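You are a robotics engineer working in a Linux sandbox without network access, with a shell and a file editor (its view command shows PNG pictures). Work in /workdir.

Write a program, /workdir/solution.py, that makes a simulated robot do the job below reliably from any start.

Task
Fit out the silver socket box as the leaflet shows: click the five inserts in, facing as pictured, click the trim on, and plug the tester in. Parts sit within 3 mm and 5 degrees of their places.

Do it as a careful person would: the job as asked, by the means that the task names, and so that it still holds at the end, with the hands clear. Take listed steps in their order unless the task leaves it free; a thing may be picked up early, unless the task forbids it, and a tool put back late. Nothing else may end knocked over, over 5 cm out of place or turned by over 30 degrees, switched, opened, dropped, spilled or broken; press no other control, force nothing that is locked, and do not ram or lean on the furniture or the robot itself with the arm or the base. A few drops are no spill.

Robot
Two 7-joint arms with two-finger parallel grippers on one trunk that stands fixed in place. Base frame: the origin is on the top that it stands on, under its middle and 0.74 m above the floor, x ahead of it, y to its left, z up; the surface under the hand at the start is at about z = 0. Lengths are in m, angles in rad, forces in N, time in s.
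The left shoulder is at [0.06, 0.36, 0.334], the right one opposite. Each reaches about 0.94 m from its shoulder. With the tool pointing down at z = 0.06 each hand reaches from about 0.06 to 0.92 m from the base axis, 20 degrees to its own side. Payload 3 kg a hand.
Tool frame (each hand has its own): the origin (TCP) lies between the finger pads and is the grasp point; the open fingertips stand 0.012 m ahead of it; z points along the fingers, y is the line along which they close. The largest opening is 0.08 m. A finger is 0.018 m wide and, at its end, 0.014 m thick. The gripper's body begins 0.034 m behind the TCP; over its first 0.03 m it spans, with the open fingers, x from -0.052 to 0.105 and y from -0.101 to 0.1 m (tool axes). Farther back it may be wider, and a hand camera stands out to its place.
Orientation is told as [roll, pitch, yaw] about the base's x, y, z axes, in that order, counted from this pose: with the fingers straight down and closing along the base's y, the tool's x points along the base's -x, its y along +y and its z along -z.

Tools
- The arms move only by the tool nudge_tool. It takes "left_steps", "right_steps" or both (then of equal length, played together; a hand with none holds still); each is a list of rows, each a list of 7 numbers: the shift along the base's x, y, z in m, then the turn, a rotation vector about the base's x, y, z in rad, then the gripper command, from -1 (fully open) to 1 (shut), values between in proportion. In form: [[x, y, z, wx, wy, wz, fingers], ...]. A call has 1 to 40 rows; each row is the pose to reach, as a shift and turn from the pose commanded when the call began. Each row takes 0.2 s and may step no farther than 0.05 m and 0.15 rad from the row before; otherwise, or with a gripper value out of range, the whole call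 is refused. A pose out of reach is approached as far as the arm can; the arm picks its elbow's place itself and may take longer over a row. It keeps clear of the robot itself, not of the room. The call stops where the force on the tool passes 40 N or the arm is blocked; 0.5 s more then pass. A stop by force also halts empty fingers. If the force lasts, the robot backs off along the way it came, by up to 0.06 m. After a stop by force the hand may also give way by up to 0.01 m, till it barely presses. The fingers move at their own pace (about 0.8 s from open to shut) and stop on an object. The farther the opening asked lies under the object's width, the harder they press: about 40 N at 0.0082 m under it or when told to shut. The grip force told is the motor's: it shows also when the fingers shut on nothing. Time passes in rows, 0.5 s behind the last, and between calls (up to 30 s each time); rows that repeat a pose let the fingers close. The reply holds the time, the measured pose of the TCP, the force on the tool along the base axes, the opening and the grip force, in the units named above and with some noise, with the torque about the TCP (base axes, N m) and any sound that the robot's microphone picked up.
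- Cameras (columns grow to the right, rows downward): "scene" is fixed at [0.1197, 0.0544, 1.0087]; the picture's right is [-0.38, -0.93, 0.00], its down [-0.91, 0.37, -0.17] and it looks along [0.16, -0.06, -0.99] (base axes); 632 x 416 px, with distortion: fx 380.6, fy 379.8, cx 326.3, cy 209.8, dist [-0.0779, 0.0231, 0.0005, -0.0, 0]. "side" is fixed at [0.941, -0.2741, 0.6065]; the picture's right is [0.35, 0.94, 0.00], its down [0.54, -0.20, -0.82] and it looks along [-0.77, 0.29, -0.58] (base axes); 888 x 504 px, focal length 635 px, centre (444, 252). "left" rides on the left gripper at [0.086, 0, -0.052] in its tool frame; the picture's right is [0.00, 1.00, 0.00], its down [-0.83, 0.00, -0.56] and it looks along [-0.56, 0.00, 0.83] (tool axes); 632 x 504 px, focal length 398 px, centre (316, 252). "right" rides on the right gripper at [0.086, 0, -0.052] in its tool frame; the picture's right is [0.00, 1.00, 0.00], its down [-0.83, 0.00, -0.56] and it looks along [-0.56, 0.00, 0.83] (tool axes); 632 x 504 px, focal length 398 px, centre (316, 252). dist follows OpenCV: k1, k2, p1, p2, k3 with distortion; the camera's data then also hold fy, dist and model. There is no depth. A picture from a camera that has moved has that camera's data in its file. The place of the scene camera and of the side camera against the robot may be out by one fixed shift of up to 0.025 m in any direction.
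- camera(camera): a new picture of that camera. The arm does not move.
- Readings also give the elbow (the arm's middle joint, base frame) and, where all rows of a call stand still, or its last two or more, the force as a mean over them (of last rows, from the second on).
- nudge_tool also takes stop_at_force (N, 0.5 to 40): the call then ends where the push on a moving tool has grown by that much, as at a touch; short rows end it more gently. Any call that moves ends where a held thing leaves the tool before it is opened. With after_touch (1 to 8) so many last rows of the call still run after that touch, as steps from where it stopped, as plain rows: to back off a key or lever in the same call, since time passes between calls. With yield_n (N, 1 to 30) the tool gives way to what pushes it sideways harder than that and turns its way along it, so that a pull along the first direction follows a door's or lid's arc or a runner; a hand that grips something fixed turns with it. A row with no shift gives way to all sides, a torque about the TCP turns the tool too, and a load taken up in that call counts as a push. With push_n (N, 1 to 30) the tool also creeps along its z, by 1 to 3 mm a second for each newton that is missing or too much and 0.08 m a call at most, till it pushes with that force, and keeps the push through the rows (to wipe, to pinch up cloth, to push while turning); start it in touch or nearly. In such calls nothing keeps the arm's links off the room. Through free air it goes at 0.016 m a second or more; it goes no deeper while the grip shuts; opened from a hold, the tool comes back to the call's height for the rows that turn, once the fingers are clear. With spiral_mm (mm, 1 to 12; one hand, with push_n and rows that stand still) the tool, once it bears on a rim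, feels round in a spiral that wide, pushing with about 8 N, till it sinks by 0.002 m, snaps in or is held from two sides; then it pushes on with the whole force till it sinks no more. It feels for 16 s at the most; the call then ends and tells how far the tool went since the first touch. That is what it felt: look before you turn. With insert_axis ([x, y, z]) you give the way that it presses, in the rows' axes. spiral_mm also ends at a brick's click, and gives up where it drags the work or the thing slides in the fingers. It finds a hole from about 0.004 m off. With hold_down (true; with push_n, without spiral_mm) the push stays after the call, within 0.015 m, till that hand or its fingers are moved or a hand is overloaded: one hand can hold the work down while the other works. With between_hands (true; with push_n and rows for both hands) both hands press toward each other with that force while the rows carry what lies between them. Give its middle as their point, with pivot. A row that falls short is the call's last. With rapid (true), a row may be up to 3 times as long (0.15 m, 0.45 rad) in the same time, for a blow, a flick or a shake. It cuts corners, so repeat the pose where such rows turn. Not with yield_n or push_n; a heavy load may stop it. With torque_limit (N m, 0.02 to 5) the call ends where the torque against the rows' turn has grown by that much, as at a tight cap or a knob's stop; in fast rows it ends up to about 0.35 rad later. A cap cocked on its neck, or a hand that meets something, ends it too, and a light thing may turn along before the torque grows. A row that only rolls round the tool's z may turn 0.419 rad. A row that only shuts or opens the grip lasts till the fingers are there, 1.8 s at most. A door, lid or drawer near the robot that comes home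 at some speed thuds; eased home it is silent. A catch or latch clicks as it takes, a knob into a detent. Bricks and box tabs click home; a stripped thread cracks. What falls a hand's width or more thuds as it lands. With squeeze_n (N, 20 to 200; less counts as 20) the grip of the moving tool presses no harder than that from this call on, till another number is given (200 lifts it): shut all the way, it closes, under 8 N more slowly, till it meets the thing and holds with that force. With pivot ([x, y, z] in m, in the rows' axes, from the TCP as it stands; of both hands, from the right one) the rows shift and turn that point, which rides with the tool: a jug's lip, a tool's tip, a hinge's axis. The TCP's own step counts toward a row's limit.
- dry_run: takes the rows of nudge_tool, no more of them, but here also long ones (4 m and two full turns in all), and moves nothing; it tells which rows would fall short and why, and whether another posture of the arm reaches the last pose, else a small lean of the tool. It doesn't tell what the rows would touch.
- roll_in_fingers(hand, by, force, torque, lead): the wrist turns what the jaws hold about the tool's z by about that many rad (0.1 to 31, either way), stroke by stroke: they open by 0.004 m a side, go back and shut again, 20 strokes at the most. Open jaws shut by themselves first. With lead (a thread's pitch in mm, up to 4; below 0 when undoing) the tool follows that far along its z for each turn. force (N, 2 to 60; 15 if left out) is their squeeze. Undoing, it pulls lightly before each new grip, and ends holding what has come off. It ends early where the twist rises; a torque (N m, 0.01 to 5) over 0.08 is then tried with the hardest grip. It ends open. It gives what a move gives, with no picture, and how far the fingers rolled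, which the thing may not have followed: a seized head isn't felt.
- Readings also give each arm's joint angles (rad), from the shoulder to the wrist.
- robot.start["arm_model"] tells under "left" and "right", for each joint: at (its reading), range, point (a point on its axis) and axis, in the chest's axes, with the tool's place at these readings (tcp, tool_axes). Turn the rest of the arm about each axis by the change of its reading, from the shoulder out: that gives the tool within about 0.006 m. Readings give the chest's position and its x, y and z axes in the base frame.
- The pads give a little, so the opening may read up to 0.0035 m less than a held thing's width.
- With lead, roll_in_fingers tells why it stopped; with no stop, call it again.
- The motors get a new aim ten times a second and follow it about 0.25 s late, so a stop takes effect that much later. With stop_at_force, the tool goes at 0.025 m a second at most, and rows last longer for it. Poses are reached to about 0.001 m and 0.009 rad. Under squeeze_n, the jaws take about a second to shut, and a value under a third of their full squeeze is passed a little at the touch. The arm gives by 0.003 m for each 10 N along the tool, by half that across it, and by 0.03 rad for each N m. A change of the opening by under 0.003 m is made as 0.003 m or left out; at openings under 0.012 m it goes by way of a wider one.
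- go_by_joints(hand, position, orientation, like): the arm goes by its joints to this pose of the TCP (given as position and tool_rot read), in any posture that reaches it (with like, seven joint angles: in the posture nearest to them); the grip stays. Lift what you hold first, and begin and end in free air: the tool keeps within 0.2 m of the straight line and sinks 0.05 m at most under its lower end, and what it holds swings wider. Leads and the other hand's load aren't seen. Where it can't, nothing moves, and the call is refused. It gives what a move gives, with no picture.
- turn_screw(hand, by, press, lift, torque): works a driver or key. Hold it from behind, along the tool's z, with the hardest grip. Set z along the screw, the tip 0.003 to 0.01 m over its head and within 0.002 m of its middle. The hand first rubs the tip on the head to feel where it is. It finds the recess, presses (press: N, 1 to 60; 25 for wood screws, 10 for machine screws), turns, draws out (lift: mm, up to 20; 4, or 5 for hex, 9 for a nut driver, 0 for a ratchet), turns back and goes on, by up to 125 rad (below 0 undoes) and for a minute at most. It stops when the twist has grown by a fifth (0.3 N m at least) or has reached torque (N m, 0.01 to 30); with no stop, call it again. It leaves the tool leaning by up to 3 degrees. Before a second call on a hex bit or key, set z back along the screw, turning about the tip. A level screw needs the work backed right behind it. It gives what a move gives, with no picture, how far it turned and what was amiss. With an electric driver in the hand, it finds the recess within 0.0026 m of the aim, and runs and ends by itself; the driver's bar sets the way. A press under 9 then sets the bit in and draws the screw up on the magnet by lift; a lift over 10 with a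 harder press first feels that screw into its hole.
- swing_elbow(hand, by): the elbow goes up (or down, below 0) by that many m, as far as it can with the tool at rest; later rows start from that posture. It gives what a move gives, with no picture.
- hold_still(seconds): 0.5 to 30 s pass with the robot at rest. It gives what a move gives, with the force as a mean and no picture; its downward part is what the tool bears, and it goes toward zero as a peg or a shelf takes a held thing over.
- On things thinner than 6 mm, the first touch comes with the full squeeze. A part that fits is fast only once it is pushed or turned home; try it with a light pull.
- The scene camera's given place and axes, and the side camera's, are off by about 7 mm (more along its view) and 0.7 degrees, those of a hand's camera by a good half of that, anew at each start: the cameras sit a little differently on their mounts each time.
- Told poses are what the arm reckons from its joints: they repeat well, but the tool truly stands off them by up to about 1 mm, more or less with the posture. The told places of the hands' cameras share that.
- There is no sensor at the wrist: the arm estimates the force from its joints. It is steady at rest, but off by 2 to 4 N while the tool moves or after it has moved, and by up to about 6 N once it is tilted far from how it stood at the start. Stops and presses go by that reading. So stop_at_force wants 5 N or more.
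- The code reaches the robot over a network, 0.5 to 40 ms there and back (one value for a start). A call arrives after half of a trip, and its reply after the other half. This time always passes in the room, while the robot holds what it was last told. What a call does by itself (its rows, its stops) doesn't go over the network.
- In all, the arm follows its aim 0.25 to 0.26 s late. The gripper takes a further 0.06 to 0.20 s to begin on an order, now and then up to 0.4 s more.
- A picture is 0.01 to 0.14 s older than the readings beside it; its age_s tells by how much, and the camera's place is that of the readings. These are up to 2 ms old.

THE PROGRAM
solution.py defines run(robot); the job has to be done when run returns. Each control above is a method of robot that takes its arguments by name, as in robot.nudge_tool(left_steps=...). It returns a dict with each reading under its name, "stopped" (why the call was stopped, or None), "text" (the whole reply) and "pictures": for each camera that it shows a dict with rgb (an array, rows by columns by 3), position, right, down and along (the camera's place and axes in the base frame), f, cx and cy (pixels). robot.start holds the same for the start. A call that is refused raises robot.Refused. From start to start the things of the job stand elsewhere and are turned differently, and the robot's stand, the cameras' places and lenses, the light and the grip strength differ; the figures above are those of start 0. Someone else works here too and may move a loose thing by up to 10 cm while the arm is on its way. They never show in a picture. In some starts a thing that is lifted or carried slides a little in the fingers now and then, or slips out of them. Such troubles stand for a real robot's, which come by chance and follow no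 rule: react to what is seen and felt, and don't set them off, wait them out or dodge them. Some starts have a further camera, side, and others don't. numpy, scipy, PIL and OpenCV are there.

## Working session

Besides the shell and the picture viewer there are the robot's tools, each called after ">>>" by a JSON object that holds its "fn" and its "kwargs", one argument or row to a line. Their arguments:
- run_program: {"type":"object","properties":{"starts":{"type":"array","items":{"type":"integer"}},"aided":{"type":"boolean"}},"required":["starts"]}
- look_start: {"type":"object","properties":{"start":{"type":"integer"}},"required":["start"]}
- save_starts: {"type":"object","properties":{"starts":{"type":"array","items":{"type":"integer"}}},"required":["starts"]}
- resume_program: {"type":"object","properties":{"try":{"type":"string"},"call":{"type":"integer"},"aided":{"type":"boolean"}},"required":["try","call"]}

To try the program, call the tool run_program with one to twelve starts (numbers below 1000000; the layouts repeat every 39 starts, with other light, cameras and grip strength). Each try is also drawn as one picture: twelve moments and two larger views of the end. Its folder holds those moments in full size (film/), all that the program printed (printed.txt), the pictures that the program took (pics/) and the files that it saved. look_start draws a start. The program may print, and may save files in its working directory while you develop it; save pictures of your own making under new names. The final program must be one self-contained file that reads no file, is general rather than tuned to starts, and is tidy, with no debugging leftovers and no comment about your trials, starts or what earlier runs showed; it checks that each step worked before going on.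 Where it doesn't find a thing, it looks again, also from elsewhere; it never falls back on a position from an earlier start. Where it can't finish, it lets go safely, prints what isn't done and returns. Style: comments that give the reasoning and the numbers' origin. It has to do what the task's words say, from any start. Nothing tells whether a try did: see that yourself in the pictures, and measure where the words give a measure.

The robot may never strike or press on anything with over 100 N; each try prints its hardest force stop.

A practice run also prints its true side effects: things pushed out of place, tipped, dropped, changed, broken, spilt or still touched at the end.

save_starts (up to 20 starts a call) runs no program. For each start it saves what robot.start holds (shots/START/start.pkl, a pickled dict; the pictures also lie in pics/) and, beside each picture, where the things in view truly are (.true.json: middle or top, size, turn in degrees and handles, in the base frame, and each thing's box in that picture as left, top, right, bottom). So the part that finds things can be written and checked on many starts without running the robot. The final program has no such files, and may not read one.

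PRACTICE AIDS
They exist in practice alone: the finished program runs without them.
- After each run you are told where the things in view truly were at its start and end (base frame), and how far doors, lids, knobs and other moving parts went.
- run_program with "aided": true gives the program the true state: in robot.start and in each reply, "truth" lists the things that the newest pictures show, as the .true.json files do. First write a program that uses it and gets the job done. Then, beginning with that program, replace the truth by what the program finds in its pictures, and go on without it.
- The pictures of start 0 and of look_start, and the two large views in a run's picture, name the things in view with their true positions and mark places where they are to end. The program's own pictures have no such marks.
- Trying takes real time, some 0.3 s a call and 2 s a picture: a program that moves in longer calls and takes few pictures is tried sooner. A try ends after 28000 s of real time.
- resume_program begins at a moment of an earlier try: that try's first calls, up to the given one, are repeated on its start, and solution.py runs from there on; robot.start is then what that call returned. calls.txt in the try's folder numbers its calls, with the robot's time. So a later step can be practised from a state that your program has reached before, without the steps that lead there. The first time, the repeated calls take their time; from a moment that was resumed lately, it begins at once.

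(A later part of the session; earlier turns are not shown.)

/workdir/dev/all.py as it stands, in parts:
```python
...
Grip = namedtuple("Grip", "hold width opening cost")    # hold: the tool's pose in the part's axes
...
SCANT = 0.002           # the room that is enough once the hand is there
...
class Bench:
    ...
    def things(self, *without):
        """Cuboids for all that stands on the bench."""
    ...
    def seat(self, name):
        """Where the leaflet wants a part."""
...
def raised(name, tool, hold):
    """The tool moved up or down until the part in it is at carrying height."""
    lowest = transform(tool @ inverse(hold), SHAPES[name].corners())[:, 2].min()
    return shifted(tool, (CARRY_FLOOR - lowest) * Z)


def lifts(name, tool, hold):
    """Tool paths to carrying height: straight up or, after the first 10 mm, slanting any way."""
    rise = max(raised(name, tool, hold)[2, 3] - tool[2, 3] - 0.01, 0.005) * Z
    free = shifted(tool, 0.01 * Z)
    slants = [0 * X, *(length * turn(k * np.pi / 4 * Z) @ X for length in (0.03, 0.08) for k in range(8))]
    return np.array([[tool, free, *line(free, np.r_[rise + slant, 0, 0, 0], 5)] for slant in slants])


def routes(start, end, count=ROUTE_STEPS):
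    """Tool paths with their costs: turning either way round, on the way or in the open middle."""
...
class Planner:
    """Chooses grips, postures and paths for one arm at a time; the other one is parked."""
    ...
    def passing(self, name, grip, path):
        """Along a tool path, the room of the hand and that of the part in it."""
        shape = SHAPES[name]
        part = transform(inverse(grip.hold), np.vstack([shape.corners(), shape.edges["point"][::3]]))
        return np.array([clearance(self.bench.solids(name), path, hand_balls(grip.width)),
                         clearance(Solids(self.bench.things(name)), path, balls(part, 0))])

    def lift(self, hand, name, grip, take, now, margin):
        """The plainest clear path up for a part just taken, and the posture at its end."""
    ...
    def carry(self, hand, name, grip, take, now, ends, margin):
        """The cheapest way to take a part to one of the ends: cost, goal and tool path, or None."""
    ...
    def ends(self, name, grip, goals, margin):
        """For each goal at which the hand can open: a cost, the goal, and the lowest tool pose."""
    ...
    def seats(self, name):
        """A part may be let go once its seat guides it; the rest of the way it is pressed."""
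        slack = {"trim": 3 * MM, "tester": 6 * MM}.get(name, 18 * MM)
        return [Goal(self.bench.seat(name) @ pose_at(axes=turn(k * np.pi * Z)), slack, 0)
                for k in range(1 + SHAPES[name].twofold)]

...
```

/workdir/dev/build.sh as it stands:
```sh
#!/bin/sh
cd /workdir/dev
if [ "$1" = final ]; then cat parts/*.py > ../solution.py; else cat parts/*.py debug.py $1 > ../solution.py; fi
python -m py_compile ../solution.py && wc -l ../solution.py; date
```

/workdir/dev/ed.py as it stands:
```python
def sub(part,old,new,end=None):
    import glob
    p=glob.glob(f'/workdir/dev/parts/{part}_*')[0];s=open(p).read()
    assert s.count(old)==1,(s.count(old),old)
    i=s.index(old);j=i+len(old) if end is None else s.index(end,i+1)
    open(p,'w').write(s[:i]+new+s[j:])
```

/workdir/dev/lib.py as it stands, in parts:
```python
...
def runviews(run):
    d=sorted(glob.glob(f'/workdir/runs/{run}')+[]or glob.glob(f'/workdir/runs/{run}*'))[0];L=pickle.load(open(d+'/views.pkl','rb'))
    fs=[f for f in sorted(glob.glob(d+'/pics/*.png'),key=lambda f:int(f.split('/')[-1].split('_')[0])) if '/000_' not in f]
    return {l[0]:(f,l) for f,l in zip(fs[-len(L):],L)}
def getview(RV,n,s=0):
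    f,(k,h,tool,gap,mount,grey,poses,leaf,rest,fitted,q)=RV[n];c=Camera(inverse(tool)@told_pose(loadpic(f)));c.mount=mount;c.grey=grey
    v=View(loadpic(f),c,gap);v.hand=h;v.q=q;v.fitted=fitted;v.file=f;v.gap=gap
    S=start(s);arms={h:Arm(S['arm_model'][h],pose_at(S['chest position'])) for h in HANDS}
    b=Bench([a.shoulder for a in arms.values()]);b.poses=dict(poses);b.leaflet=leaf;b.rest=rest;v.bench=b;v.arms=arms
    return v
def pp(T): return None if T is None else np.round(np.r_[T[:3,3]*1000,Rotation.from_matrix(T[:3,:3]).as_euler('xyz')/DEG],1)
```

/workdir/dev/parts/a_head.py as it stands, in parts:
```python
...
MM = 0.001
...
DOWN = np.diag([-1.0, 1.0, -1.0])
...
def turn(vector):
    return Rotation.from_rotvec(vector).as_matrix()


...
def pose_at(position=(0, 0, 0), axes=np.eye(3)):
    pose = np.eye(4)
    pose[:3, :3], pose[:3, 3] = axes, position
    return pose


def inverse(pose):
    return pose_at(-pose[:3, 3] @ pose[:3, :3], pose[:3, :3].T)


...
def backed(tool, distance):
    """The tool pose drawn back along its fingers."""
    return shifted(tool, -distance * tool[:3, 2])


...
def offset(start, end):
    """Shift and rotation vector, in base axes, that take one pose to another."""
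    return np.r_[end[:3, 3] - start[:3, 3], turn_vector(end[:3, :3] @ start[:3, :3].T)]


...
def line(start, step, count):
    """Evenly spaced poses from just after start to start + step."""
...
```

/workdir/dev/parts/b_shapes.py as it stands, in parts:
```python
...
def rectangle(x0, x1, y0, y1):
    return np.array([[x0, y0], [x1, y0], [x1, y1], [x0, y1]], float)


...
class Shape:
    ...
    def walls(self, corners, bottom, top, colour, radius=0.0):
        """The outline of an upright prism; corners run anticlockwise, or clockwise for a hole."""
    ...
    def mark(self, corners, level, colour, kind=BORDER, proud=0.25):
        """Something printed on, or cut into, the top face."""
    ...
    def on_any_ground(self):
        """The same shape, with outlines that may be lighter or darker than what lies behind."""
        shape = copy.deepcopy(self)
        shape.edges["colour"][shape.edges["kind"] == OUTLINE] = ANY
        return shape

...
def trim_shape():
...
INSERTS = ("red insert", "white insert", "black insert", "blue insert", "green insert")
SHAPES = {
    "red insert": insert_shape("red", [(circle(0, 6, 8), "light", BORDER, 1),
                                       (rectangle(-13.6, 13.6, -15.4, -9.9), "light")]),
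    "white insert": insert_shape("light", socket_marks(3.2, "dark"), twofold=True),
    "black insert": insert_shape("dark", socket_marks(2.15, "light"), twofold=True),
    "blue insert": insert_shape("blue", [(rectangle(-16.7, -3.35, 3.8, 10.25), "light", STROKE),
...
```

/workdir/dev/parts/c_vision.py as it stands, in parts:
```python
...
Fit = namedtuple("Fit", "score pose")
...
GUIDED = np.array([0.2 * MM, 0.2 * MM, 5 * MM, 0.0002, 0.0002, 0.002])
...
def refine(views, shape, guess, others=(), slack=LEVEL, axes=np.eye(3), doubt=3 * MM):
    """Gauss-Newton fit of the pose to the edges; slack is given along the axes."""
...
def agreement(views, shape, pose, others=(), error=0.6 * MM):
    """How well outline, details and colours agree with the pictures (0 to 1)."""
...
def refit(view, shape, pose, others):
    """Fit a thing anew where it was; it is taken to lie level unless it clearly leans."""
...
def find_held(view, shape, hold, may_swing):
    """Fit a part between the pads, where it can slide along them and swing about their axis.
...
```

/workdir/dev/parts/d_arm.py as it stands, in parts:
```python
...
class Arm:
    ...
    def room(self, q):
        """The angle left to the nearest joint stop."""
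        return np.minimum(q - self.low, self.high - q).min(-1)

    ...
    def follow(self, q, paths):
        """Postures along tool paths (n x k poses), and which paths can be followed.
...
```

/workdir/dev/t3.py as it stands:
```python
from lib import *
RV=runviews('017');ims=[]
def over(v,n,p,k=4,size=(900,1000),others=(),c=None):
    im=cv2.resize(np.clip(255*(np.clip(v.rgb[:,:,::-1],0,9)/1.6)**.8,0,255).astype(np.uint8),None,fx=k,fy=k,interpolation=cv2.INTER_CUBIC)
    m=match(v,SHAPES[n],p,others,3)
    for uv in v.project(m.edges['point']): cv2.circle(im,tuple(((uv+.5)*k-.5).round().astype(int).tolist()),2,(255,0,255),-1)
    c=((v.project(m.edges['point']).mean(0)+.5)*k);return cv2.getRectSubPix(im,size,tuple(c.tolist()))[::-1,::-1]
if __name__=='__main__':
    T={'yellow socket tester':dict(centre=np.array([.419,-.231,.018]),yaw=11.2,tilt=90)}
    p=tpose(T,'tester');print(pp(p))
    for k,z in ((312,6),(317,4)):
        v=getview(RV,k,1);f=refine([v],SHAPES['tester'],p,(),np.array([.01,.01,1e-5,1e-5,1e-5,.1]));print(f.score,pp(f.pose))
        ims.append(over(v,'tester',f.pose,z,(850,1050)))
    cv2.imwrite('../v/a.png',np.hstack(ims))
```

```bash
cd /workdir/dev && cat > e1.py <<'E'
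from ed import sub
sub('b','''        window = rectangle(x - 23.1, x + 23.1, -23.1, 23.1)
        shape.walls(window[::-1], -3.8, 3.8, "dark")
        shape.mark(window, 3.8, "any", proud=0)
''','''        window = rectangle(x - 23.1, x + 23.1, -23.1, 23.1)
        shape.walls(window[::-1], -3.8, 3.8, "dark")
        if creases:
            shape.mark(window, 3.8, "any", proud=0)
''')
sub('b','''def trim_shape():
''','''def trim_shape(creases=False):
    """From very close, the creases between its top and the windows' walls show too."""
''')
sub('b','''# How far each part goes''','''# How the parts look in the hand. Only the trim is darker than whatever it is carried over.
HELD = {name: SHAPES[name].on_any_ground() for name in (*INSERTS, "tester")}
HELD["trim"] = trim_shape(creases=True)
# How far each part goes''')
sub('c','''    # Only the trim is darker than whatever it is carried over.
    shape = shape if shape is SHAPES["trim"] else shape.on_any_ground()
''','')
sub('g','find_held(view, SHAPES[name]','find_held(view, HELD[name]')
E
python e1.py; sed -i 's/^_nm=.*/_nm=lambda sh:[k for k,v in [*SHAPES.items(),*HELD.items()] if v is sh][0]/' debug.py;  python u4.py | grep -v '^    '
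cat > u6.py <<'E'
from t3 import *
v=getview(runviews('023_start14'),34,14);b=v.bench;P=Planner(v.arms,b);n='red insert'
hold=backed(pose_at((0,0,.017),turn(np.pi*Z)@DOWN),.003)
if offset(hold,inverse(b.poses[n])@v.tool)[3:].std()>.2: hold=backed(pose_at((0,0,.017),DOWN),.003)
f=find_held(v,HELD[n],hold,False);g=Grip(inverse(f.pose)@v.tool,.045,.061,0);m=SCANT
e=P.ends(n,g,P.seats(n),m);up,q=P.lift('left',n,g,v.tool,v.q['left'],m);w=P.carry('left',n,g,v.tool,v.q['left'],e,m)
print(pp(e[0][2]),up is not None,w is not None)
for p in lifts(n,v.tool,g.hold)[:3]: print(P.passing(n,g,p))
a=v.arms['left']
print(a.follow(v.q['left'][None],lifts(n,v.tool,g.hold)[:1,2::2]))
over_=raised(n,e[0][2],g.hold);release=e[0][2]
for l,r in list(routes(up[-1],over_))[:1]:
    qq,good=a.follow(q[None],np.array([[*r,*line(over_, offset(over_, release), 2), backed(release, 0.03), backed(release, 0.06)]]));print(good,qq[0,-7:])
E
python u6.py
```

```text
023_start0
182 0.25 [ 8.6 13.4 10.1  2.9 -2.5 -2.1] 0.89 [399.5 -55.5  16.1  -0.    0.1  86.5]
205 0.86 [ 0.  -0.2  1.9 -0.   0.  -0.1] 0.89 [300.1 -25.9  47.5   0.   -0.1  89.3]
224 0.84 [ 0.3 -0.1  1.9 -0.   0.  -0.1] 0.88 [300.4 -26.   47.3   0.   -0.   89.3]
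245 0.82 [ 0.3 -0.1  1.5 -0.  -0.  -0.1] 0.87 [300.4 -25.9  47.1  -0.   -0.   89.2]
255 0.84 [-2.  -0.7  3.7  0.1  3.3  0. ] 0.84 [298.1 -25.6  49.7  -3.3   0.1 -90.6]
257 0.87 [-1.1 -0.9  3.7 -0.5  4.5 -0.2] 0.87 [299.  -25.7  49.7  -4.5  -0.5 -90.8]
259 0.82 [ 0.1 -0.2  0.5 -0.   0.  -0. ] 0.85 [300.2 -26.   46.1  -0.    0.  -90.7]
023_start3
197 0.28 [ 0.2  0.1  0.2  0.   0.  -0. ] 0.89 [389.1  25.7  16.2   0.    0.1  91.3]
218 0.88 [-0.2  0.1  1.8 -0.  -0.   0.1] 0.9 [299.6 -24.6  47.6  -0.    0.1  89.8]
228 0.89 [ 0.3  0.   0.6 -0.   0.  -0. ] 0.9 [300.1 -24.6  46.2  -0.    0.2  89.6]
023_start4
194 0.0 [ 0.  -0.  -0.2  0.   0.   0. ] 0.9 [424.2  24.2  16.2  -0.    0.1  99.3]
216 0.83 [-0.5 -0.1  1.6 -0.   0.   0.3] 0.92 [299.5 124.   47.   -0.   -0.1  90.4]
226 0.87 [ 0.2 -0.2  1.1  0.  -0.   0.4] 0.95 [300.5 124.2  46.3   0.    0.1 -89.5]
023_start11
207 0.31 [ 0.2 -0.1  0.8 -0.   0.  -0.1] 0.88 [390.   49.1  16.   -0.    0.  100.2]
228 0.83 [ 0.3 -0.2  1.6  0.  -0.  -0.1] 0.83 [300.1 -26.1  47.2   0.   -0.1  89.5]
238 0.84 [-1.8  0.   3.5 -0.3  3.3 -0.2] 0.84 [297.9 -25.4  49.3  -3.3  -0.2 -90.5]
240 0.88 [-1.6 -0.5  3.7 -0.5  4.5 -0.3] 0.88 [298.1 -25.9  49.5  -4.6  -0.5 -90.6]
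242 0.85 [ 0.  -0.2  0.9  0.   0.  -0.1] 0.85 [299.7 -26.   46.5  -0.    0.1 -90.5]
259 0.86 [-0.  -0.3  1.7  0.  -0.  -0.2] 0.85 [299.7 -25.9  47.4   0.    0.  -90.5]
269 0.84 [-0.3 -0.1  0.9  0.  -0.  -0. ] 0.85 [299.3 -25.3  46.9   0.    0.1 -90.4]
023_start14
[ 299.3   80.6   55.2 -180.     0.2   90.4] True False
[[0.0052 0.0052 0.0052 0.0052 0.0077 0.0151 0.0247]
 [0.0594 0.0595 0.0614 0.0622 0.0628 0.0656 0.0703]]
[[0.0052 0.0052 0.0112 0.0172 0.0246 0.0345 0.0457]
 [0.0594 0.0595 0.0585 0.0547 0.0488 0.0451 0.0452]]
[[0.0052 0.0052 0.0094 0.0137 0.0195 0.0283 0.0387]
 [0.0594 0.0595 0.057  0.0536 0.0506 0.051  0.0525]]
(array([[[ 0.5988,  0.3599,  0.596 ,  2.5491, -0.6109,  0.3556, -0.387 ],
        [ 0.5183,  0.2867,  0.6997,  2.572 , -0.4967,  0.3964, -0.4714],
        [ 0.436 ,  0.2065,  0.8086,  2.5889, -0.3609,  0.4389, -0.5695]]]), array([ True]))
[False] [[ 0.1689 -0.0172  0.7368  2.822   0.0417  0.3309 -0.735 ]
 [ 0.1615 -0.0205  0.729   2.8256  0.0485  0.3296 -0.7376]
 [ 0.154  -0.0233  0.721   2.8288  0.0544  0.3285 -0.7397]
 [ 0.1328  0.1089  0.6609  2.8143 -0.2708  0.2474 -0.5094]
 [ 0.2297  0.229   0.4932  2.7737 -0.5744  0.1941 -0.2856]
 [ 0.0357  0.1011  0.7599  2.8157 -0.265   0.2591 -0.5138]
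 [-0.0755 -0.0779  0.9848  2.8277  0.1956  0.3602 -0.8388]]
```

```bash
cd /workdir/dev && cat > e1.py <<'E'
from ed import sub
sub('d','''    def follow(self, q, paths):
        """Postures along tool paths (n x k poses), and which paths can be followed.

        Like nudge_tool, it moves the joints by as little as it can."""
        postures, good = [], np.ones(len(q), bool)
''','''    def follow(self, q, paths, strict):
        """Postures along tool paths (n x k poses), and which paths can be followed.

        Like nudge_tool, it moves the joints by as little as it can. Near a singular posture they
        race all the same, which a strict test allows less than a lenient one."""
        q, postures, good = np.broadcast_to(q, (len(paths), 7)), [], np.ones(len(paths), bool)
''')
sub('d','''            good &= (np.abs(error).max(1) < 0.03) & (np.abs(q - before).max(1) < 0.45)
            good &= self.room(q) > 0
''','''            good &= (np.abs(error).max(1) < 0.03) & (self.room(q) > 0)
            good &= np.abs(q - before).max(1) < (0.45 if strict else 0.75)
''')
sub('e','''        q, good = arm.follow(q, np.array([[backed(tools[k], d) for d in np.linspace(0, back, 4)]
                                          for k in index]))''','''        ways = np.array([[backed(tools[k], d) for d in np.linspace(0, back, 4)] for k in index])
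        q, good = arm.follow(q, ways, True)''')
sub('e','follow(np.tile(now, (len(paths), 1)), paths[:, 2::2])','follow(now, paths[:, 2::2], margin > SCANT)')
sub('e','follow(np.tile(now, (len(paths), 1)), np.array(paths))','follow(now, np.array(paths), margin > SCANT)')
E
python e1.py; cat > u1.py <<'E'
from t3 import *
ims=[]
for run,k in (('023_start0',255),('023_start11',240)):
    v=getview(runviews(run),k,0);b=v.bench;o=b.things('trim')
    for f in (refine([v],SHAPES['trim'],b.seat('trim'),o,GUIDED),refit(v,SHAPES['trim'],b.seat('trim'),o)):
        print(f.score,pp(f.pose));ims.append(over(v,'trim',f.pose,5,(1900,480),o))
cv2.imwrite('../v/b.png',np.vstack(ims))
E
python u1.py
```

```text
0.7000341632898825 [300.2 -24.8  45.8  -0.    0.  -90.6]
0.8418254964491999 [298.  -25.6  49.7  -3.3   0.1 -90.6]
0.6083988685599718 [299.8 -25.4  44.8  -0.    0.1 -90.3]
0.8750450315216771 [298.1 -25.9  49.5  -4.6  -0.5 -90.6]
```

View /workdir/v/b.png

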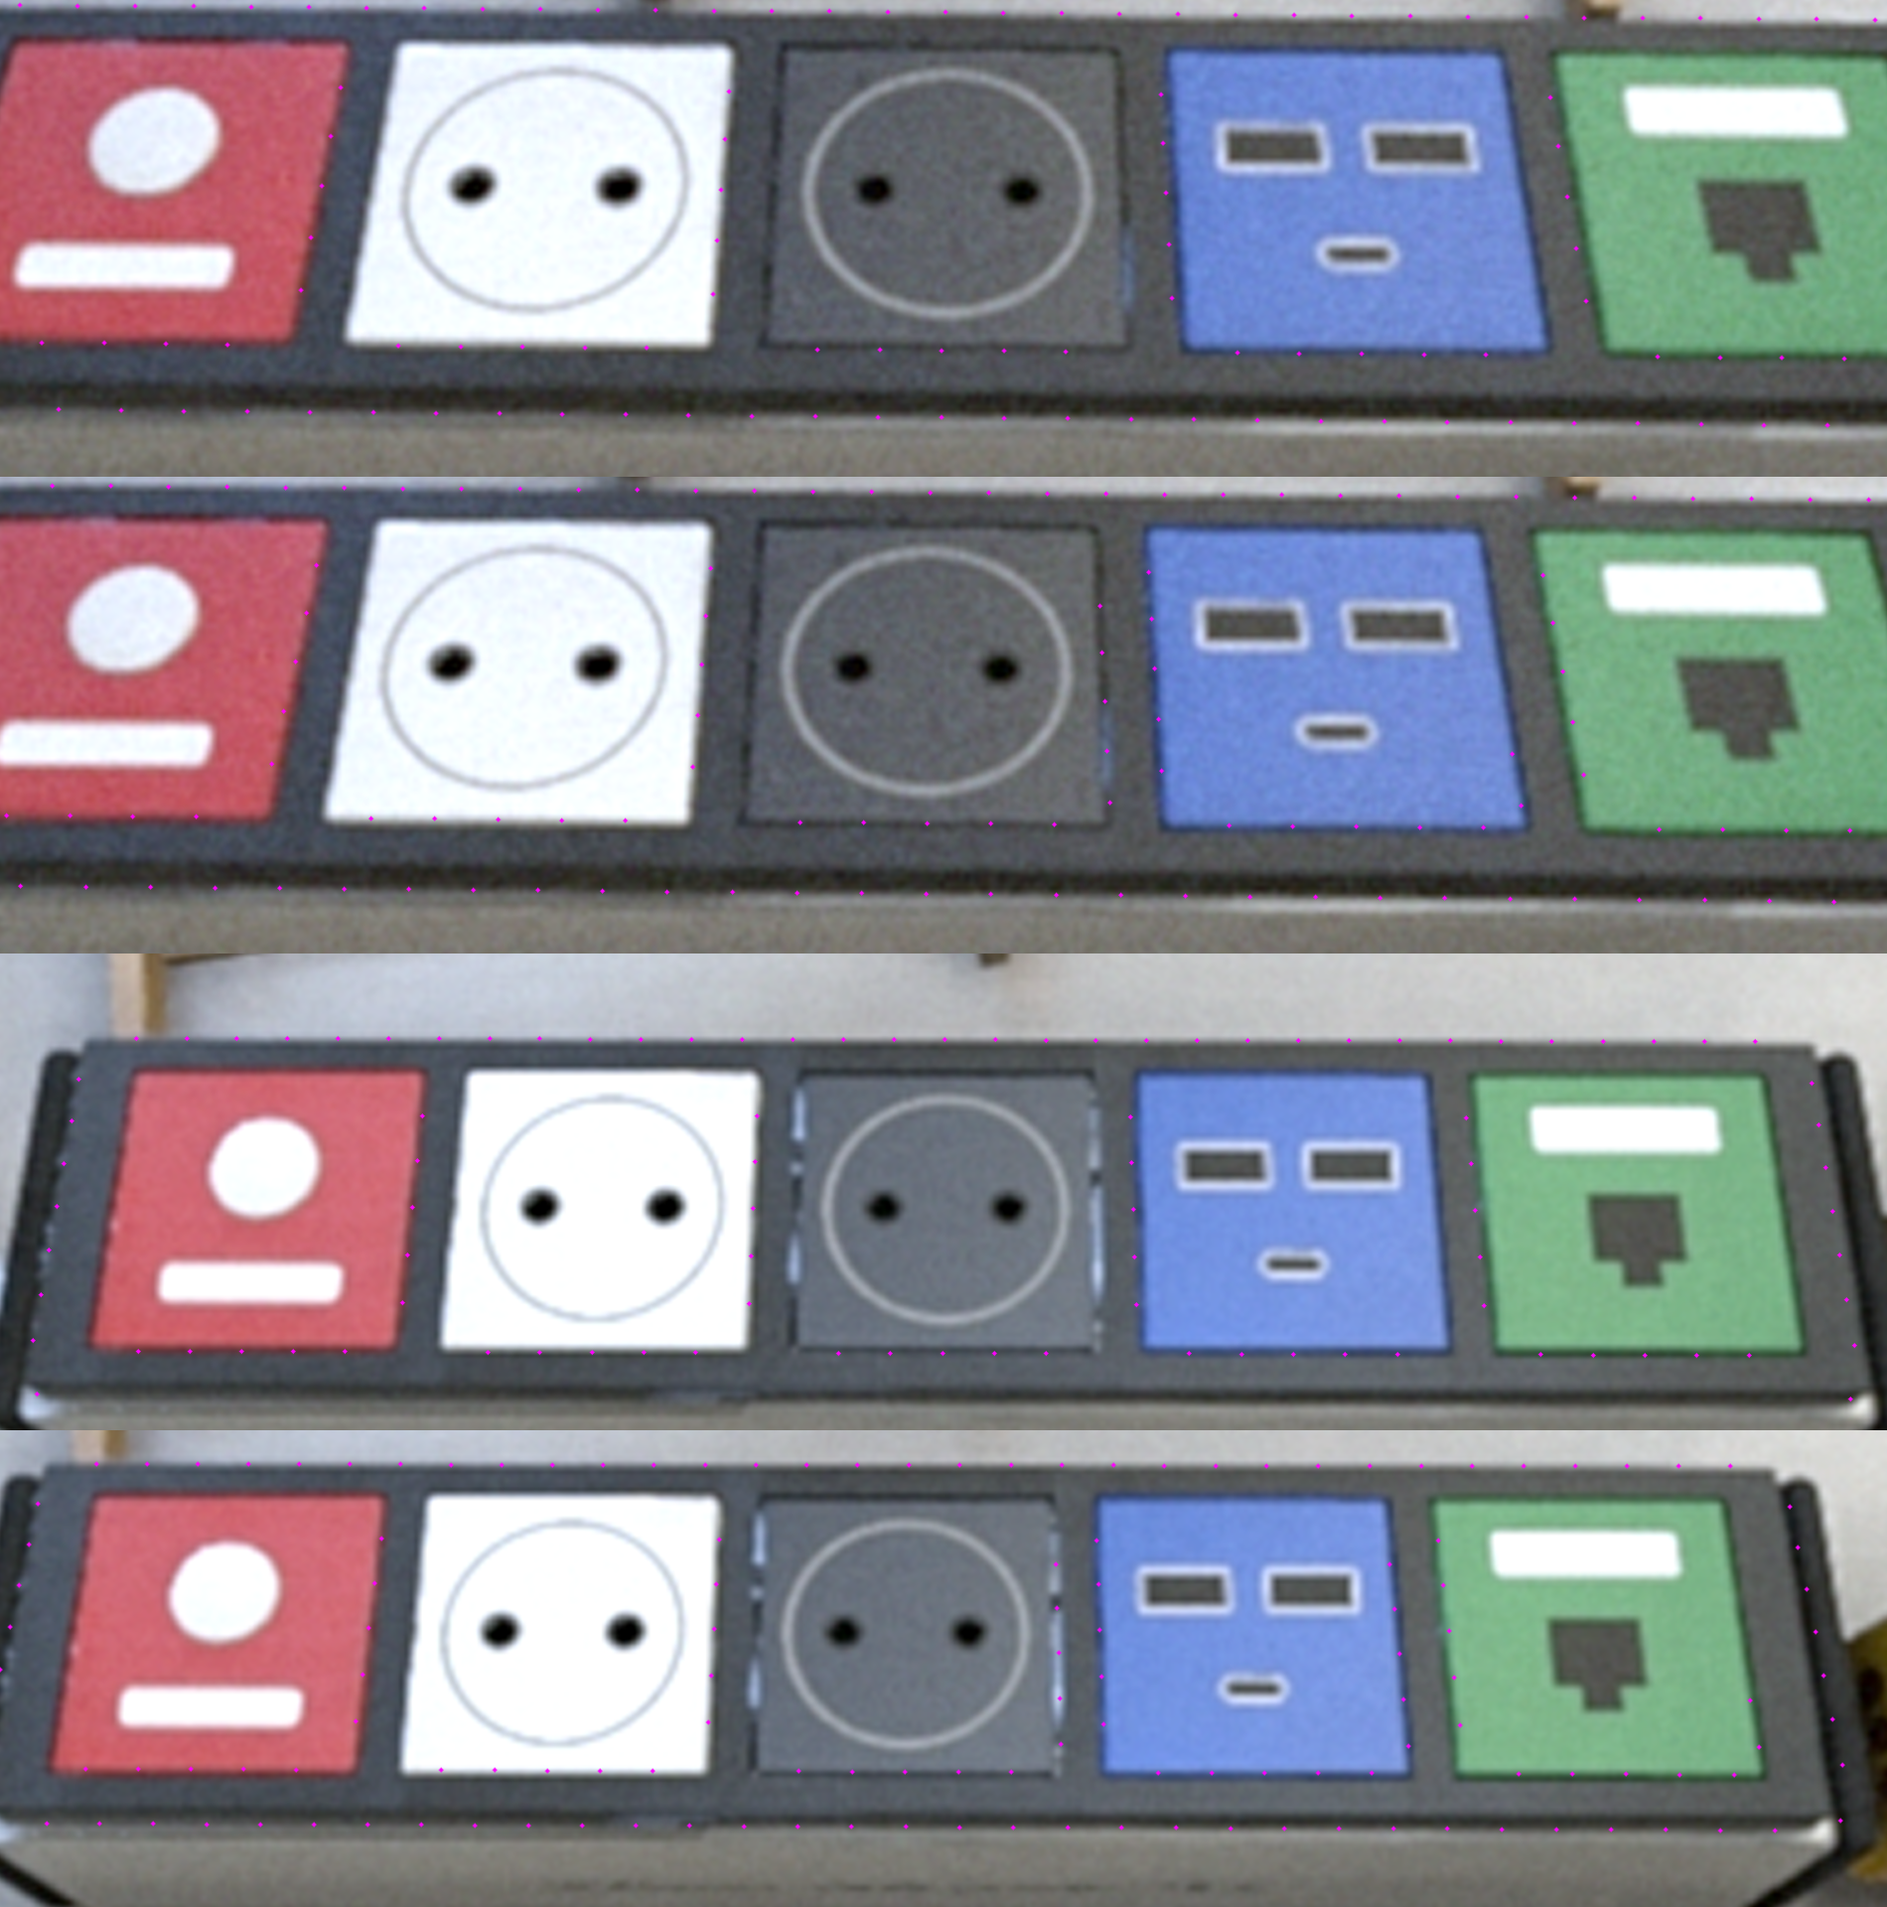

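```bash
cd /workdir/dev && cat > e1.py <<'E'
from ed import sub
sub('c','''    """Fit a part in a seat, which''','''    """Fit a part in a seat, which only lets it stand proud, unless it clearly lies otherwise.

    Joints and mirrorings about a seated part blur its edges, hence the larger error allowed."""
    guided, free = (Fit(agreement([view], shape, pose, others, 1.2 * MM), pose) for _, pose in (
        refine([view], shape, guess, others, GUIDED), refit(view, shape, guess, others)))
''',end='    turned =')
E
python e1.py; python u4.py | grep -v '^    '; ./build.sh
```

```text
023_start0
182 0.18 [ 0.  -0.   0.4  0.  -0.   0. ] 0.89 [399.5 -55.5  16.1  -0.    0.1  86.5]
205 0.9 [ 0.  -0.2  1.9 -0.   0.  -0.1] 0.89 [300.1 -25.9  47.5   0.   -0.1  89.3]
224 0.9 [ 0.3 -0.1  1.9 -0.   0.  -0.1] 0.88 [300.4 -26.   47.3   0.   -0.   89.3]
245 0.89 [ 0.3 -0.1  1.5 -0.  -0.  -0.1] 0.87 [300.4 -25.9  47.1  -0.   -0.   89.2]
255 0.78 [ 0.2  0.  -0.1  0.   0.  -0. ] 0.84 [298.1 -25.6  49.7  -3.3   0.1 -90.6]
257 0.89 [-1.1 -0.9  3.7 -0.5  4.5 -0.2] 0.87 [299.  -25.7  49.7  -4.5  -0.5 -90.8]
259 0.89 [ 0.1 -0.2  0.5 -0.   0.  -0. ] 0.85 [300.2 -26.   46.1  -0.    0.  -90.7]
023_start3
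197 0.36 [ 0.2  0.1  0.2  0.   0.  -0. ] 0.89 [389.1  25.7  16.2   0.    0.1  91.3]
218 0.93 [-0.2  0.1  1.8 -0.  -0.   0.1] 0.9 [299.6 -24.6  47.6  -0.    0.1  89.8]
228 0.93 [ 0.3  0.   0.6 -0.   0.  -0. ] 0.9 [300.1 -24.6  46.2  -0.    0.2  89.6]
023_start4
194 0.0 [ 0.  -0.  -0.2  0.   0.   0. ] 0.9 [424.2  24.2  16.2  -0.    0.1  99.3]
216 0.9 [-0.5 -0.1  1.6 -0.   0.   0.3] 0.92 [299.5 124.   47.   -0.   -0.1  90.4]
226 0.93 [ 0.2 -0.2  1.1  0.  -0.   0.4] 0.95 [300.5 124.2  46.3   0.    0.1 -89.5]
023_start11
207 0.33 [ 0.2 -0.1  0.8 -0.   0.  -0.1] 0.88 [390.   49.1  16.   -0.    0.  100.2]
228 0.87 [ 0.3 -0.2  1.6  0.  -0.  -0.1] 0.83 [300.1 -26.1  47.2   0.   -0.1  89.5]
238 0.79 [ 0.1  0.   0.2  0.   0.  -0. ] 0.84 [297.9 -25.4  49.3  -3.3  -0.2 -90.5]
240 0.91 [-1.6 -0.5  3.7 -0.5  4.5 -0.3] 0.88 [298.1 -25.9  49.5  -4.6  -0.5 -90.6]
242 0.88 [ 0.  -0.2  0.9  0.   0.  -0.1] 0.85 [299.7 -26.   46.5  -0.    0.1 -90.5]
259 0.87 [-0.  -0.3  1.7  0.  -0.  -0.2] 0.85 [299.7 -25.9  47.4   0.    0.  -90.5]
269 0.9 [-0.3 -0.1  0.9  0.  -0.  -0. ] 0.85 [299.3 -25.3  46.9   0.    0.1 -90.4]
023_start14
1993 ../solution.py
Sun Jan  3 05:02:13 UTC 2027
```

>>> {"fn": "run_program", "kwargs": {
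  "starts": [14,11,2,5,6,9,12,13],
  "aided": true
}}

```text
start 14: the program ran to its end; ended at 719 s after 321 calls; force stops 0; side effects: none; picture: runs/024_start14/film.png
truly, at the start (base frame, m): red breaker insert middle [0.175, -0.064, 0.019], turned -123.0 degrees; white socket insert middle [0.398, 0.194, 0.019], turned 50.0 degrees; black socket insert middle [0.152, -0.201, 0.019], turned 31.0 degrees; blue charger insert middle [0.159, 0.237, 0.019], turned 94.0 degrees; green network insert middle [0.285, 0.188, 0.019], turned -103.0 degrees; black trim frame middle [0.376, -0.048, 0.016], turned -90.0 degrees; yellow socket tester middle [0.153, 0.054, 0.018], turned 73.0 degrees; socket box leaflet middle [0.624, -0.127, 0.133], turned -80.0 degrees; tester stand middle [0.245, -0.245, 0.013], turned -90.0 degrees; trim rest middle [0.376, -0.048, 0.006], turned -90.0 degrees
truly, at the end (base frame, m): red breaker insert middle [0.3, -0.129, 0.031], turned 90.0 degrees; white socket insert middle [0.398, 0.194, 0.019], turned 50.0 degrees; black socket insert middle [0.152, -0.201, 0.019], turned 31.0 degrees; blue charger insert middle [0.159, 0.237, 0.019], turned 94.0 degrees; green network insert middle [0.285, 0.188, 0.019], turned -103.0 degrees; black trim frame middle [0.376, -0.048, 0.016], turned -90.0 degrees; yellow socket tester middle [0.153, 0.054, 0.018], turned 73.0 degrees
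red insert: it has not clicked in
red insert: it has not clicked in
red insert: it has not clicked in
red insert: it has not clicked in
red insert: it has not clicked in
red insert: it has not clicked in
red insert: it has not clicked in
red insert: it has not clicked in
red insert: it has not clicked in
red insert: it has not clicked in
red insert: it has not clicked in
red insert: it has not clicked in
red insert: it has not clicked in
red insert: it has not clicked in
red insert: it has not clicked in
red insert: it has not clicked in
red insert: it has not clicked in
red insert: it has not clicked in
red insert: it has not clicked in
red insert: it has not clicked in
red insert: it has not clicked in
red insert: it has not clicked in
red insert: it has not clicked in
Stopped: the red insert could not be fitted.
Not fitted: red insert, white insert, black insert, blue insert, green insert, trim, tester

start 11: the program ran to its end; ended at 1352 s after 643 calls; force stops 5, the hardest at 42 N; side effects: none; picture: runs/024_start11/film.png
truly, at the start (base frame, m): red breaker insert middle [0.126, -0.089, 0.019], turned -93.0 degrees; white socket insert middle [0.523, 0.285, 0.019], turned -107.0 degrees; black socket insert middle [0.428, -0.231, 0.019], turned 175.0 degrees; blue charger insert middle [0.211, 0.124, 0.019], turned -102.0 degrees; green network insert middle [0.199, 0.252, 0.019], turned -172.0 degrees; black trim frame middle [0.39, 0.05, 0.016], turned -79.0 degrees; yellow socket tester middle [0.294, -0.209, 0.02], turned -177.0 degrees; socket box leaflet middle [0.621, 0.002, 0.133], turned -96.0 degrees; trim rest middle [0.39, 0.05, 0.006], turned -79.0 degrees
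truly, at the end (base frame, m): red breaker insert middle [0.3, -0.129, 0.031], turned 90.0 degrees; white socket insert middle [0.3, -0.077, 0.031], turned -90.0 degrees; black socket insert middle [0.3, -0.025, 0.031], turned -90.0 degrees; blue charger insert middle [0.3, 0.027, 0.031], turned 90.0 degrees; green network insert middle [0.199, 0.252, 0.019], turned -172.0 degrees; black trim frame middle [0.39, 0.05, 0.016], turned -79.0 degrees; yellow socket tester middle [0.294, -0.209, 0.02], turned -177.0 degrees
red insert: it has not clicked in
red insert: it has not clicked in
red insert: it has not clicked in
red insert: it has not clicked in
red insert: it has not clicked in
red insert: it has not clicked in
red insert: it has not clicked in
red insert: it has not clicked in
red insert: it has not clicked in
red insert: it has not clicked in
red insert: it has not clicked in
red insert: it has not clicked in
white insert: it has not clicked in
white insert: it has not clicked in
white insert: it has not clicked in
white insert: it has not clicked in
white insert: it has not clicked in
white insert: it has not clicked in
blue insert: it has not clicked in
blue insert: it has not clicked in
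blue insert: it has not clicked in
blue insert: it has not clicked in
blue insert: it has not clicked in
blue insert: it has not clicked in
blue insert: it has not clicked in
blue insert: it has not clicked in
blue insert: it has not clicked in
blue insert: it has not clicked in
blue insert: it has not clicked in
blue insert: it has not clicked in
blue insert: it has not clicked in
blue insert: it has not clicked in
blue insert: it has not clicked in
blue insert: it has not clicked in
blue insert: it has not clicked in
blue insert: it has not clicked in
blue insert: it has not clicked in
blue insert: it has not clicked in
blue insert: it has not clicked in
blue insert: it has not clicked in
blue insert: it has not clicked in
Stopped: the blue insert could not be fitted.
Not fitted: blue insert, green insert, trim, tester

start 2: the program ran to its end; ended at 517 s after 279 calls; force stops 1, the hardest at 43 N; side effects: none; picture: runs/024_start2/film.png
truly, at the start (base frame, m): red breaker insert middle [0.306, -0.323, 0.019], turned 23.0 degrees; white socket insert middle [0.408, 0.28, 0.019], turned 74.0 degrees; black socket insert middle [0.111, -0.002, 0.019], turned -132.0 degrees; blue charger insert middle [0.194, 0.009, 0.019], turned -4.0 degrees; green network insert middle [0.226, 0.243, 0.019], turned -17.0 degrees; black trim frame middle [0.379, -0.007, 0.016], turned -89.0 degrees; yellow socket tester middle [0.322, -0.198, 0.018], turned -122.0 degrees; socket box leaflet middle [0.601, -0.079, 0.133], turned -95.0 degrees; trim rest middle [0.379, -0.007, 0.006], turned -89.0 degrees
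truly, at the end (base frame, m): red breaker insert middle [0.25, 0.129, 0.031], turned -90.0 degrees; white socket insert middle [0.25, 0.077, 0.031], turned 90.0 degrees; black socket insert middle [0.25, 0.025, 0.031], turned -90.0 degrees; blue charger insert middle [0.25, -0.027, 0.031], turned -90.0 degrees; green network insert middle [0.25, -0.079, 0.031], turned -90.0 degrees; black trim frame middle [0.25, 0.025, 0.046], turned -90.0 degrees; yellow socket tester middle [0.25, 0.077, 0.059], turned -90.0 degrees
trim: it does not sit in its place
All parts are fitted.

start 5: the program ran to its end; ended at 35 s after 21 calls; force stops 0; side effects: none; picture: runs/024_start5/film.png
truly, at the start (base frame, m): red breaker insert middle [0.237, -0.129, 0.019], turned 43.0 degrees; white socket insert middle [0.191, 0.378, 0.019], turned -178.0 degrees; black socket insert middle [0.458, 0.078, 0.019], turned 6.0 degrees; blue charger insert middle [0.361, 0.341, 0.019], turned 105.0 degrees; green network insert middle [0.294, 0.419, 0.019], turned 98.0 degrees; black trim frame middle [0.35, 0.087, 0.016], turned -97.0 degrees; yellow socket tester middle [0.101, 0.011, 0.018], turned -46.0 degrees; socket box leaflet middle [0.614, 0.274, 0.133], turned -88.0 degrees; trim rest middle [0.35, 0.087, 0.006], turned -97.0 degrees; keypad lock leaflet middle [0.9, -0.025, 0.133], turned 90.0 degrees
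truly, at the end (base frame, m): red breaker insert middle [0.237, -0.129, 0.019], turned 43.0 degrees; white socket insert middle [0.191, 0.378, 0.019], turned -178.0 degrees; black socket insert middle [0.458, 0.078, 0.019], turned 6.0 degrees; blue charger insert middle [0.361, 0.341, 0.019], turned 105.0 degrees; green network insert middle [0.294, 0.419, 0.019], turned 98.0 degrees; black trim frame middle [0.35, 0.087, 0.016], turned -97.0 degrees; yellow socket tester middle [0.101, 0.011, 0.018], turned -46.0 degrees; socket box leaflet middle [0.614, 0.274, 0.133], turned -88.0 degrees
Stopped: the left camera could not be trued on the box.
Not fitted: red insert, white insert, black insert, blue insert, green insert, trim, tester

start 6: the program ran to its end; ended at 473 s after 238 calls; force stops 4, the hardest at 40 N; side effects: none; picture: runs/024_start6/film.png
truly, at the start (base frame, m): red breaker insert middle [0.255, -0.256, 0.019], turned -156.0 degrees; white socket insert middle [0.221, 0.242, 0.019], turned 159.0 degrees; black socket insert middle [0.102, -0.009, 0.019], turned -176.0 degrees; blue charger insert middle [0.116, 0.085, 0.019], turned 111.0 degrees; green network insert middle [0.432, 0.338, 0.019], turned 85.0 degrees; black trim frame middle [0.434, -0.04, 0.016], turned -92.0 degrees; yellow socket tester middle [0.138, -0.176, 0.018], turned -103.0 degrees; socket box leaflet middle [0.606, -0.004, 0.133], turned -96.0 degrees; trim rest middle [0.434, -0.04, 0.006], turned -92.0 degrees
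truly, at the end (base frame, m): red breaker insert middle [0.3, -0.129, 0.031], turned 90.0 degrees; white socket insert middle [0.3, -0.077, 0.031], turned -90.0 degrees; black socket insert middle [0.102, -0.009, 0.019], turned -176.0 degrees; blue charger insert middle [0.116, 0.085, 0.019], turned 111.0 degrees; green network insert middle [0.432, 0.338, 0.019], turned 85.0 degrees; black trim frame middle [0.434, -0.04, 0.016], turned -92.0 degrees; yellow socket tester middle [0.138, -0.176, 0.018], turned -103.0 degrees
red insert: it has not clicked in
red insert: it has not clicked in
white insert: it has not clicked in
white insert: it has not clicked in
white insert: it has not clicked in
white insert: it has not clicked in
white insert: it has not clicked in
white insert: it has not clicked in
white insert: it has not clicked in
white insert: it has not clicked in
white insert: it does not sit in its place
white insert: no way to take it
white insert: no way to take it
white insert: no way to take it
white insert: no way to take it
white insert: no way to take it
white insert: no way to take it
white insert: no way to take it
white insert: no way to take it
white insert: no way to take it
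white insert: no way to take it
white insert: no way to take it
white insert: no way to take it
white insert: no way to take it
white insert: no way to take it
Stopped: the white insert could not be fitted.
Not fitted: white insert, black insert, blue insert, green insert, trim, tester

start 9: the program ran to its end; ended at 848 s after 396 calls; force stops 1, the hardest at 42 N; side effects: none; picture: runs/024_start9/film.png
truly, at the start (base frame, m): red breaker insert middle [0.217, -0.275, 0.019], turned -102.0 degrees; white socket insert middle [0.206, -0.002, 0.019], turned -125.0 degrees; black socket insert middle [0.196, -0.117, 0.019], turned -116.0 degrees; blue charger insert middle [0.432, 0.249, 0.019], turned -95.0 degrees; green network insert middle [0.216, 0.275, 0.019], turned -29.0 degrees; black trim frame middle [0.409, 0.053, 0.016], turned -92.0 degrees; yellow socket tester middle [0.041, -0.181, 0.018], turned -113.0 degrees; socket box leaflet middle [0.583, -0.07, 0.133], turned -96.0 degrees; trim rest middle [0.409, 0.053, 0.006], turned -92.0 degrees; tester stand middle [0.245, -0.195, 0.013], turned -90.0 degrees
truly, at the end (base frame, m): red breaker insert middle [0.3, 0.129, 0.031], turned -90.0 degrees; white socket insert middle [0.3, 0.077, 0.031], turned -90.0 degrees; black socket insert middle [0.3, 0.025, 0.031], turned -90.0 degrees; blue charger insert middle [0.3, -0.027, 0.031], turned -90.0 degrees; green network insert middle [0.3, -0.079, 0.031], turned -90.0 degrees; black trim frame middle [0.3, 0.025, 0.046], turned -90.0 degrees; yellow socket tester middle [0.3, 0.077, 0.059], turned -90.0 degrees
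red insert: it cannot be made out between the fingers
red insert: it left the fingers
white insert: things do not lie as they did
tester: it could not be set down
tester: it could not be set down
tester: no way to take it
tester: it could not be set down
All parts are fitted.

start 12: the program ran to its end; ended at 786 s after 409 calls; force stops 0; side effects: none; picture: runs/024_start12/film.png
truly, at the start (base frame, m): red breaker insert middle [0.102, -0.191, 0.019], turned -33.0 degrees; white socket insert middle [0.243, 0.059, 0.019], turned 99.0 degrees; black socket insert middle [0.351, -0.188, 0.019], turned -73.0 degrees; blue charger insert middle [0.067, 0.189, 0.019], turned 79.0 degrees; green network insert middle [0.303, 0.313, 0.019], turned 168.0 degrees; black trim frame middle [0.406, 0.132, 0.016], turned -95.0 degrees; yellow socket tester middle [0.167, 0.194, 0.018], turned -74.0 degrees; socket box leaflet middle [0.579, 0.161, 0.133], turned -95.0 degrees; trim rest middle [0.406, 0.132, 0.006], turned -95.0 degrees; keypad lock leaflet middle [0.95, -0.125, 0.133], turned 90.0 degrees
truly, at the end (base frame, m): red breaker insert middle [0.3, 0.179, 0.031], turned -90.0 degrees; white socket insert middle [0.3, 0.127, 0.031], turned 90.0 degrees; black socket insert middle [0.3, 0.075, 0.031], turned -90.0 degrees; blue charger insert middle [0.067, 0.189, 0.019], turned 79.0 degrees; green network insert middle [0.303, 0.313, 0.019], turned 168.0 degrees; black trim frame middle [0.406, 0.132, 0.016], turned -95.0 degrees; yellow socket tester middle [0.167, 0.117, 0.018], turned -73.0 degrees
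black insert: things do not lie as they did
blue insert: the fingers did not get round it
blue insert: the fingers did not get round it
blue insert: the fingers did not get round it
blue insert: the fingers did not get round it
blue insert: the fingers did not get round it
blue insert: the fingers did not get round it
blue insert: the fingers did not get round it
blue insert: the fingers did not get round it
blue insert: no way to take it
blue insert: the fingers did not get round it
blue insert: the fingers did not get round it
blue insert: the fingers did not get round it
blue insert: the fingers did not get round it
blue insert: the fingers did not get round it
blue insert: the fingers did not get round it
blue insert: the fingers did not get round it
blue insert: the fingers did not get round it
blue insert: no way to take it
blue insert: the fingers did not get round it
blue insert: the fingers did not get round it
blue insert: the fingers did not get round it
blue insert: the fingers did not get round it
blue insert: the fingers did not get round it
blue insert: the fingers did not get round it
Stopped: the blue insert could not be fitted.
Not fitted: blue insert, green insert, trim, tester

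start 13: the program ran to its end; ended at 305 s after 151 calls; force stops 0; side effects: none; picture: runs/024_start13/film.png
truly, at the start (base frame, m): red breaker insert middle [0.135, 0.016, 0.019], turned 114.0 degrees; white socket insert middle [0.194, 0.293, 0.019], turned -161.0 degrees; black socket insert middle [0.274, -0.128, 0.019], turned -82.0 degrees; blue charger insert middle [0.235, 0.393, 0.019], turned -152.0 degrees; green network insert middle [0.193, 0.204, 0.019], turned -176.0 degrees; black trim frame middle [0.341, 0.19, 0.016], turned -89.0 degrees; yellow socket tester middle [0.328, -0.039, 0.018], turned 147.0 degrees; socket box leaflet middle [0.633, 0.13, 0.133], turned -90.0 degrees; trim rest middle [0.341, 0.19, 0.006], turned -89.0 degrees; keypad lock leaflet middle [0.9, -0.075, 0.133], turned 90.0 degrees
truly, at the end (base frame, m): red breaker insert middle [0.25, 0.229, 0.031], turned -90.0 degrees; white socket insert middle [0.25, 0.177, 0.032], turned -90.0 degrees; black socket insert middle [0.274, -0.128, 0.019], turned -82.0 degrees; blue charger insert middle [0.235, 0.393, 0.019], turned -152.0 degrees; green network insert middle [0.193, 0.204, 0.019], turned -176.0 degrees; black trim frame middle [0.341, 0.19, 0.016], turned -89.0 degrees; yellow socket tester middle [0.328, -0.039, 0.018], turned 147.0 degrees
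white insert: it cannot be made out between the fingers
white insert: it does not sit in its place
white insert: no way to take it
white insert: no way to take it
white insert: no way to take it
white insert: no way to take it
white insert: no way to take it
white insert: no way to take it
white insert: no way to take it
white insert: no way to take it
white insert: no way to take it
white insert: no way to take it
white insert: no way to take it
white insert: no way to take it
white insert: no way to take it
white insert: no way to take it
white insert: no way to take it
white insert: no way to take it
white insert: no way to take it
white insert: no way to take it
white insert: no way to take it
white insert: no way to take it
white insert: no way to take it
Stopped: the white insert could not be fitted.
Not fitted: white insert, black insert, blue insert, green insert, trim, tester
```

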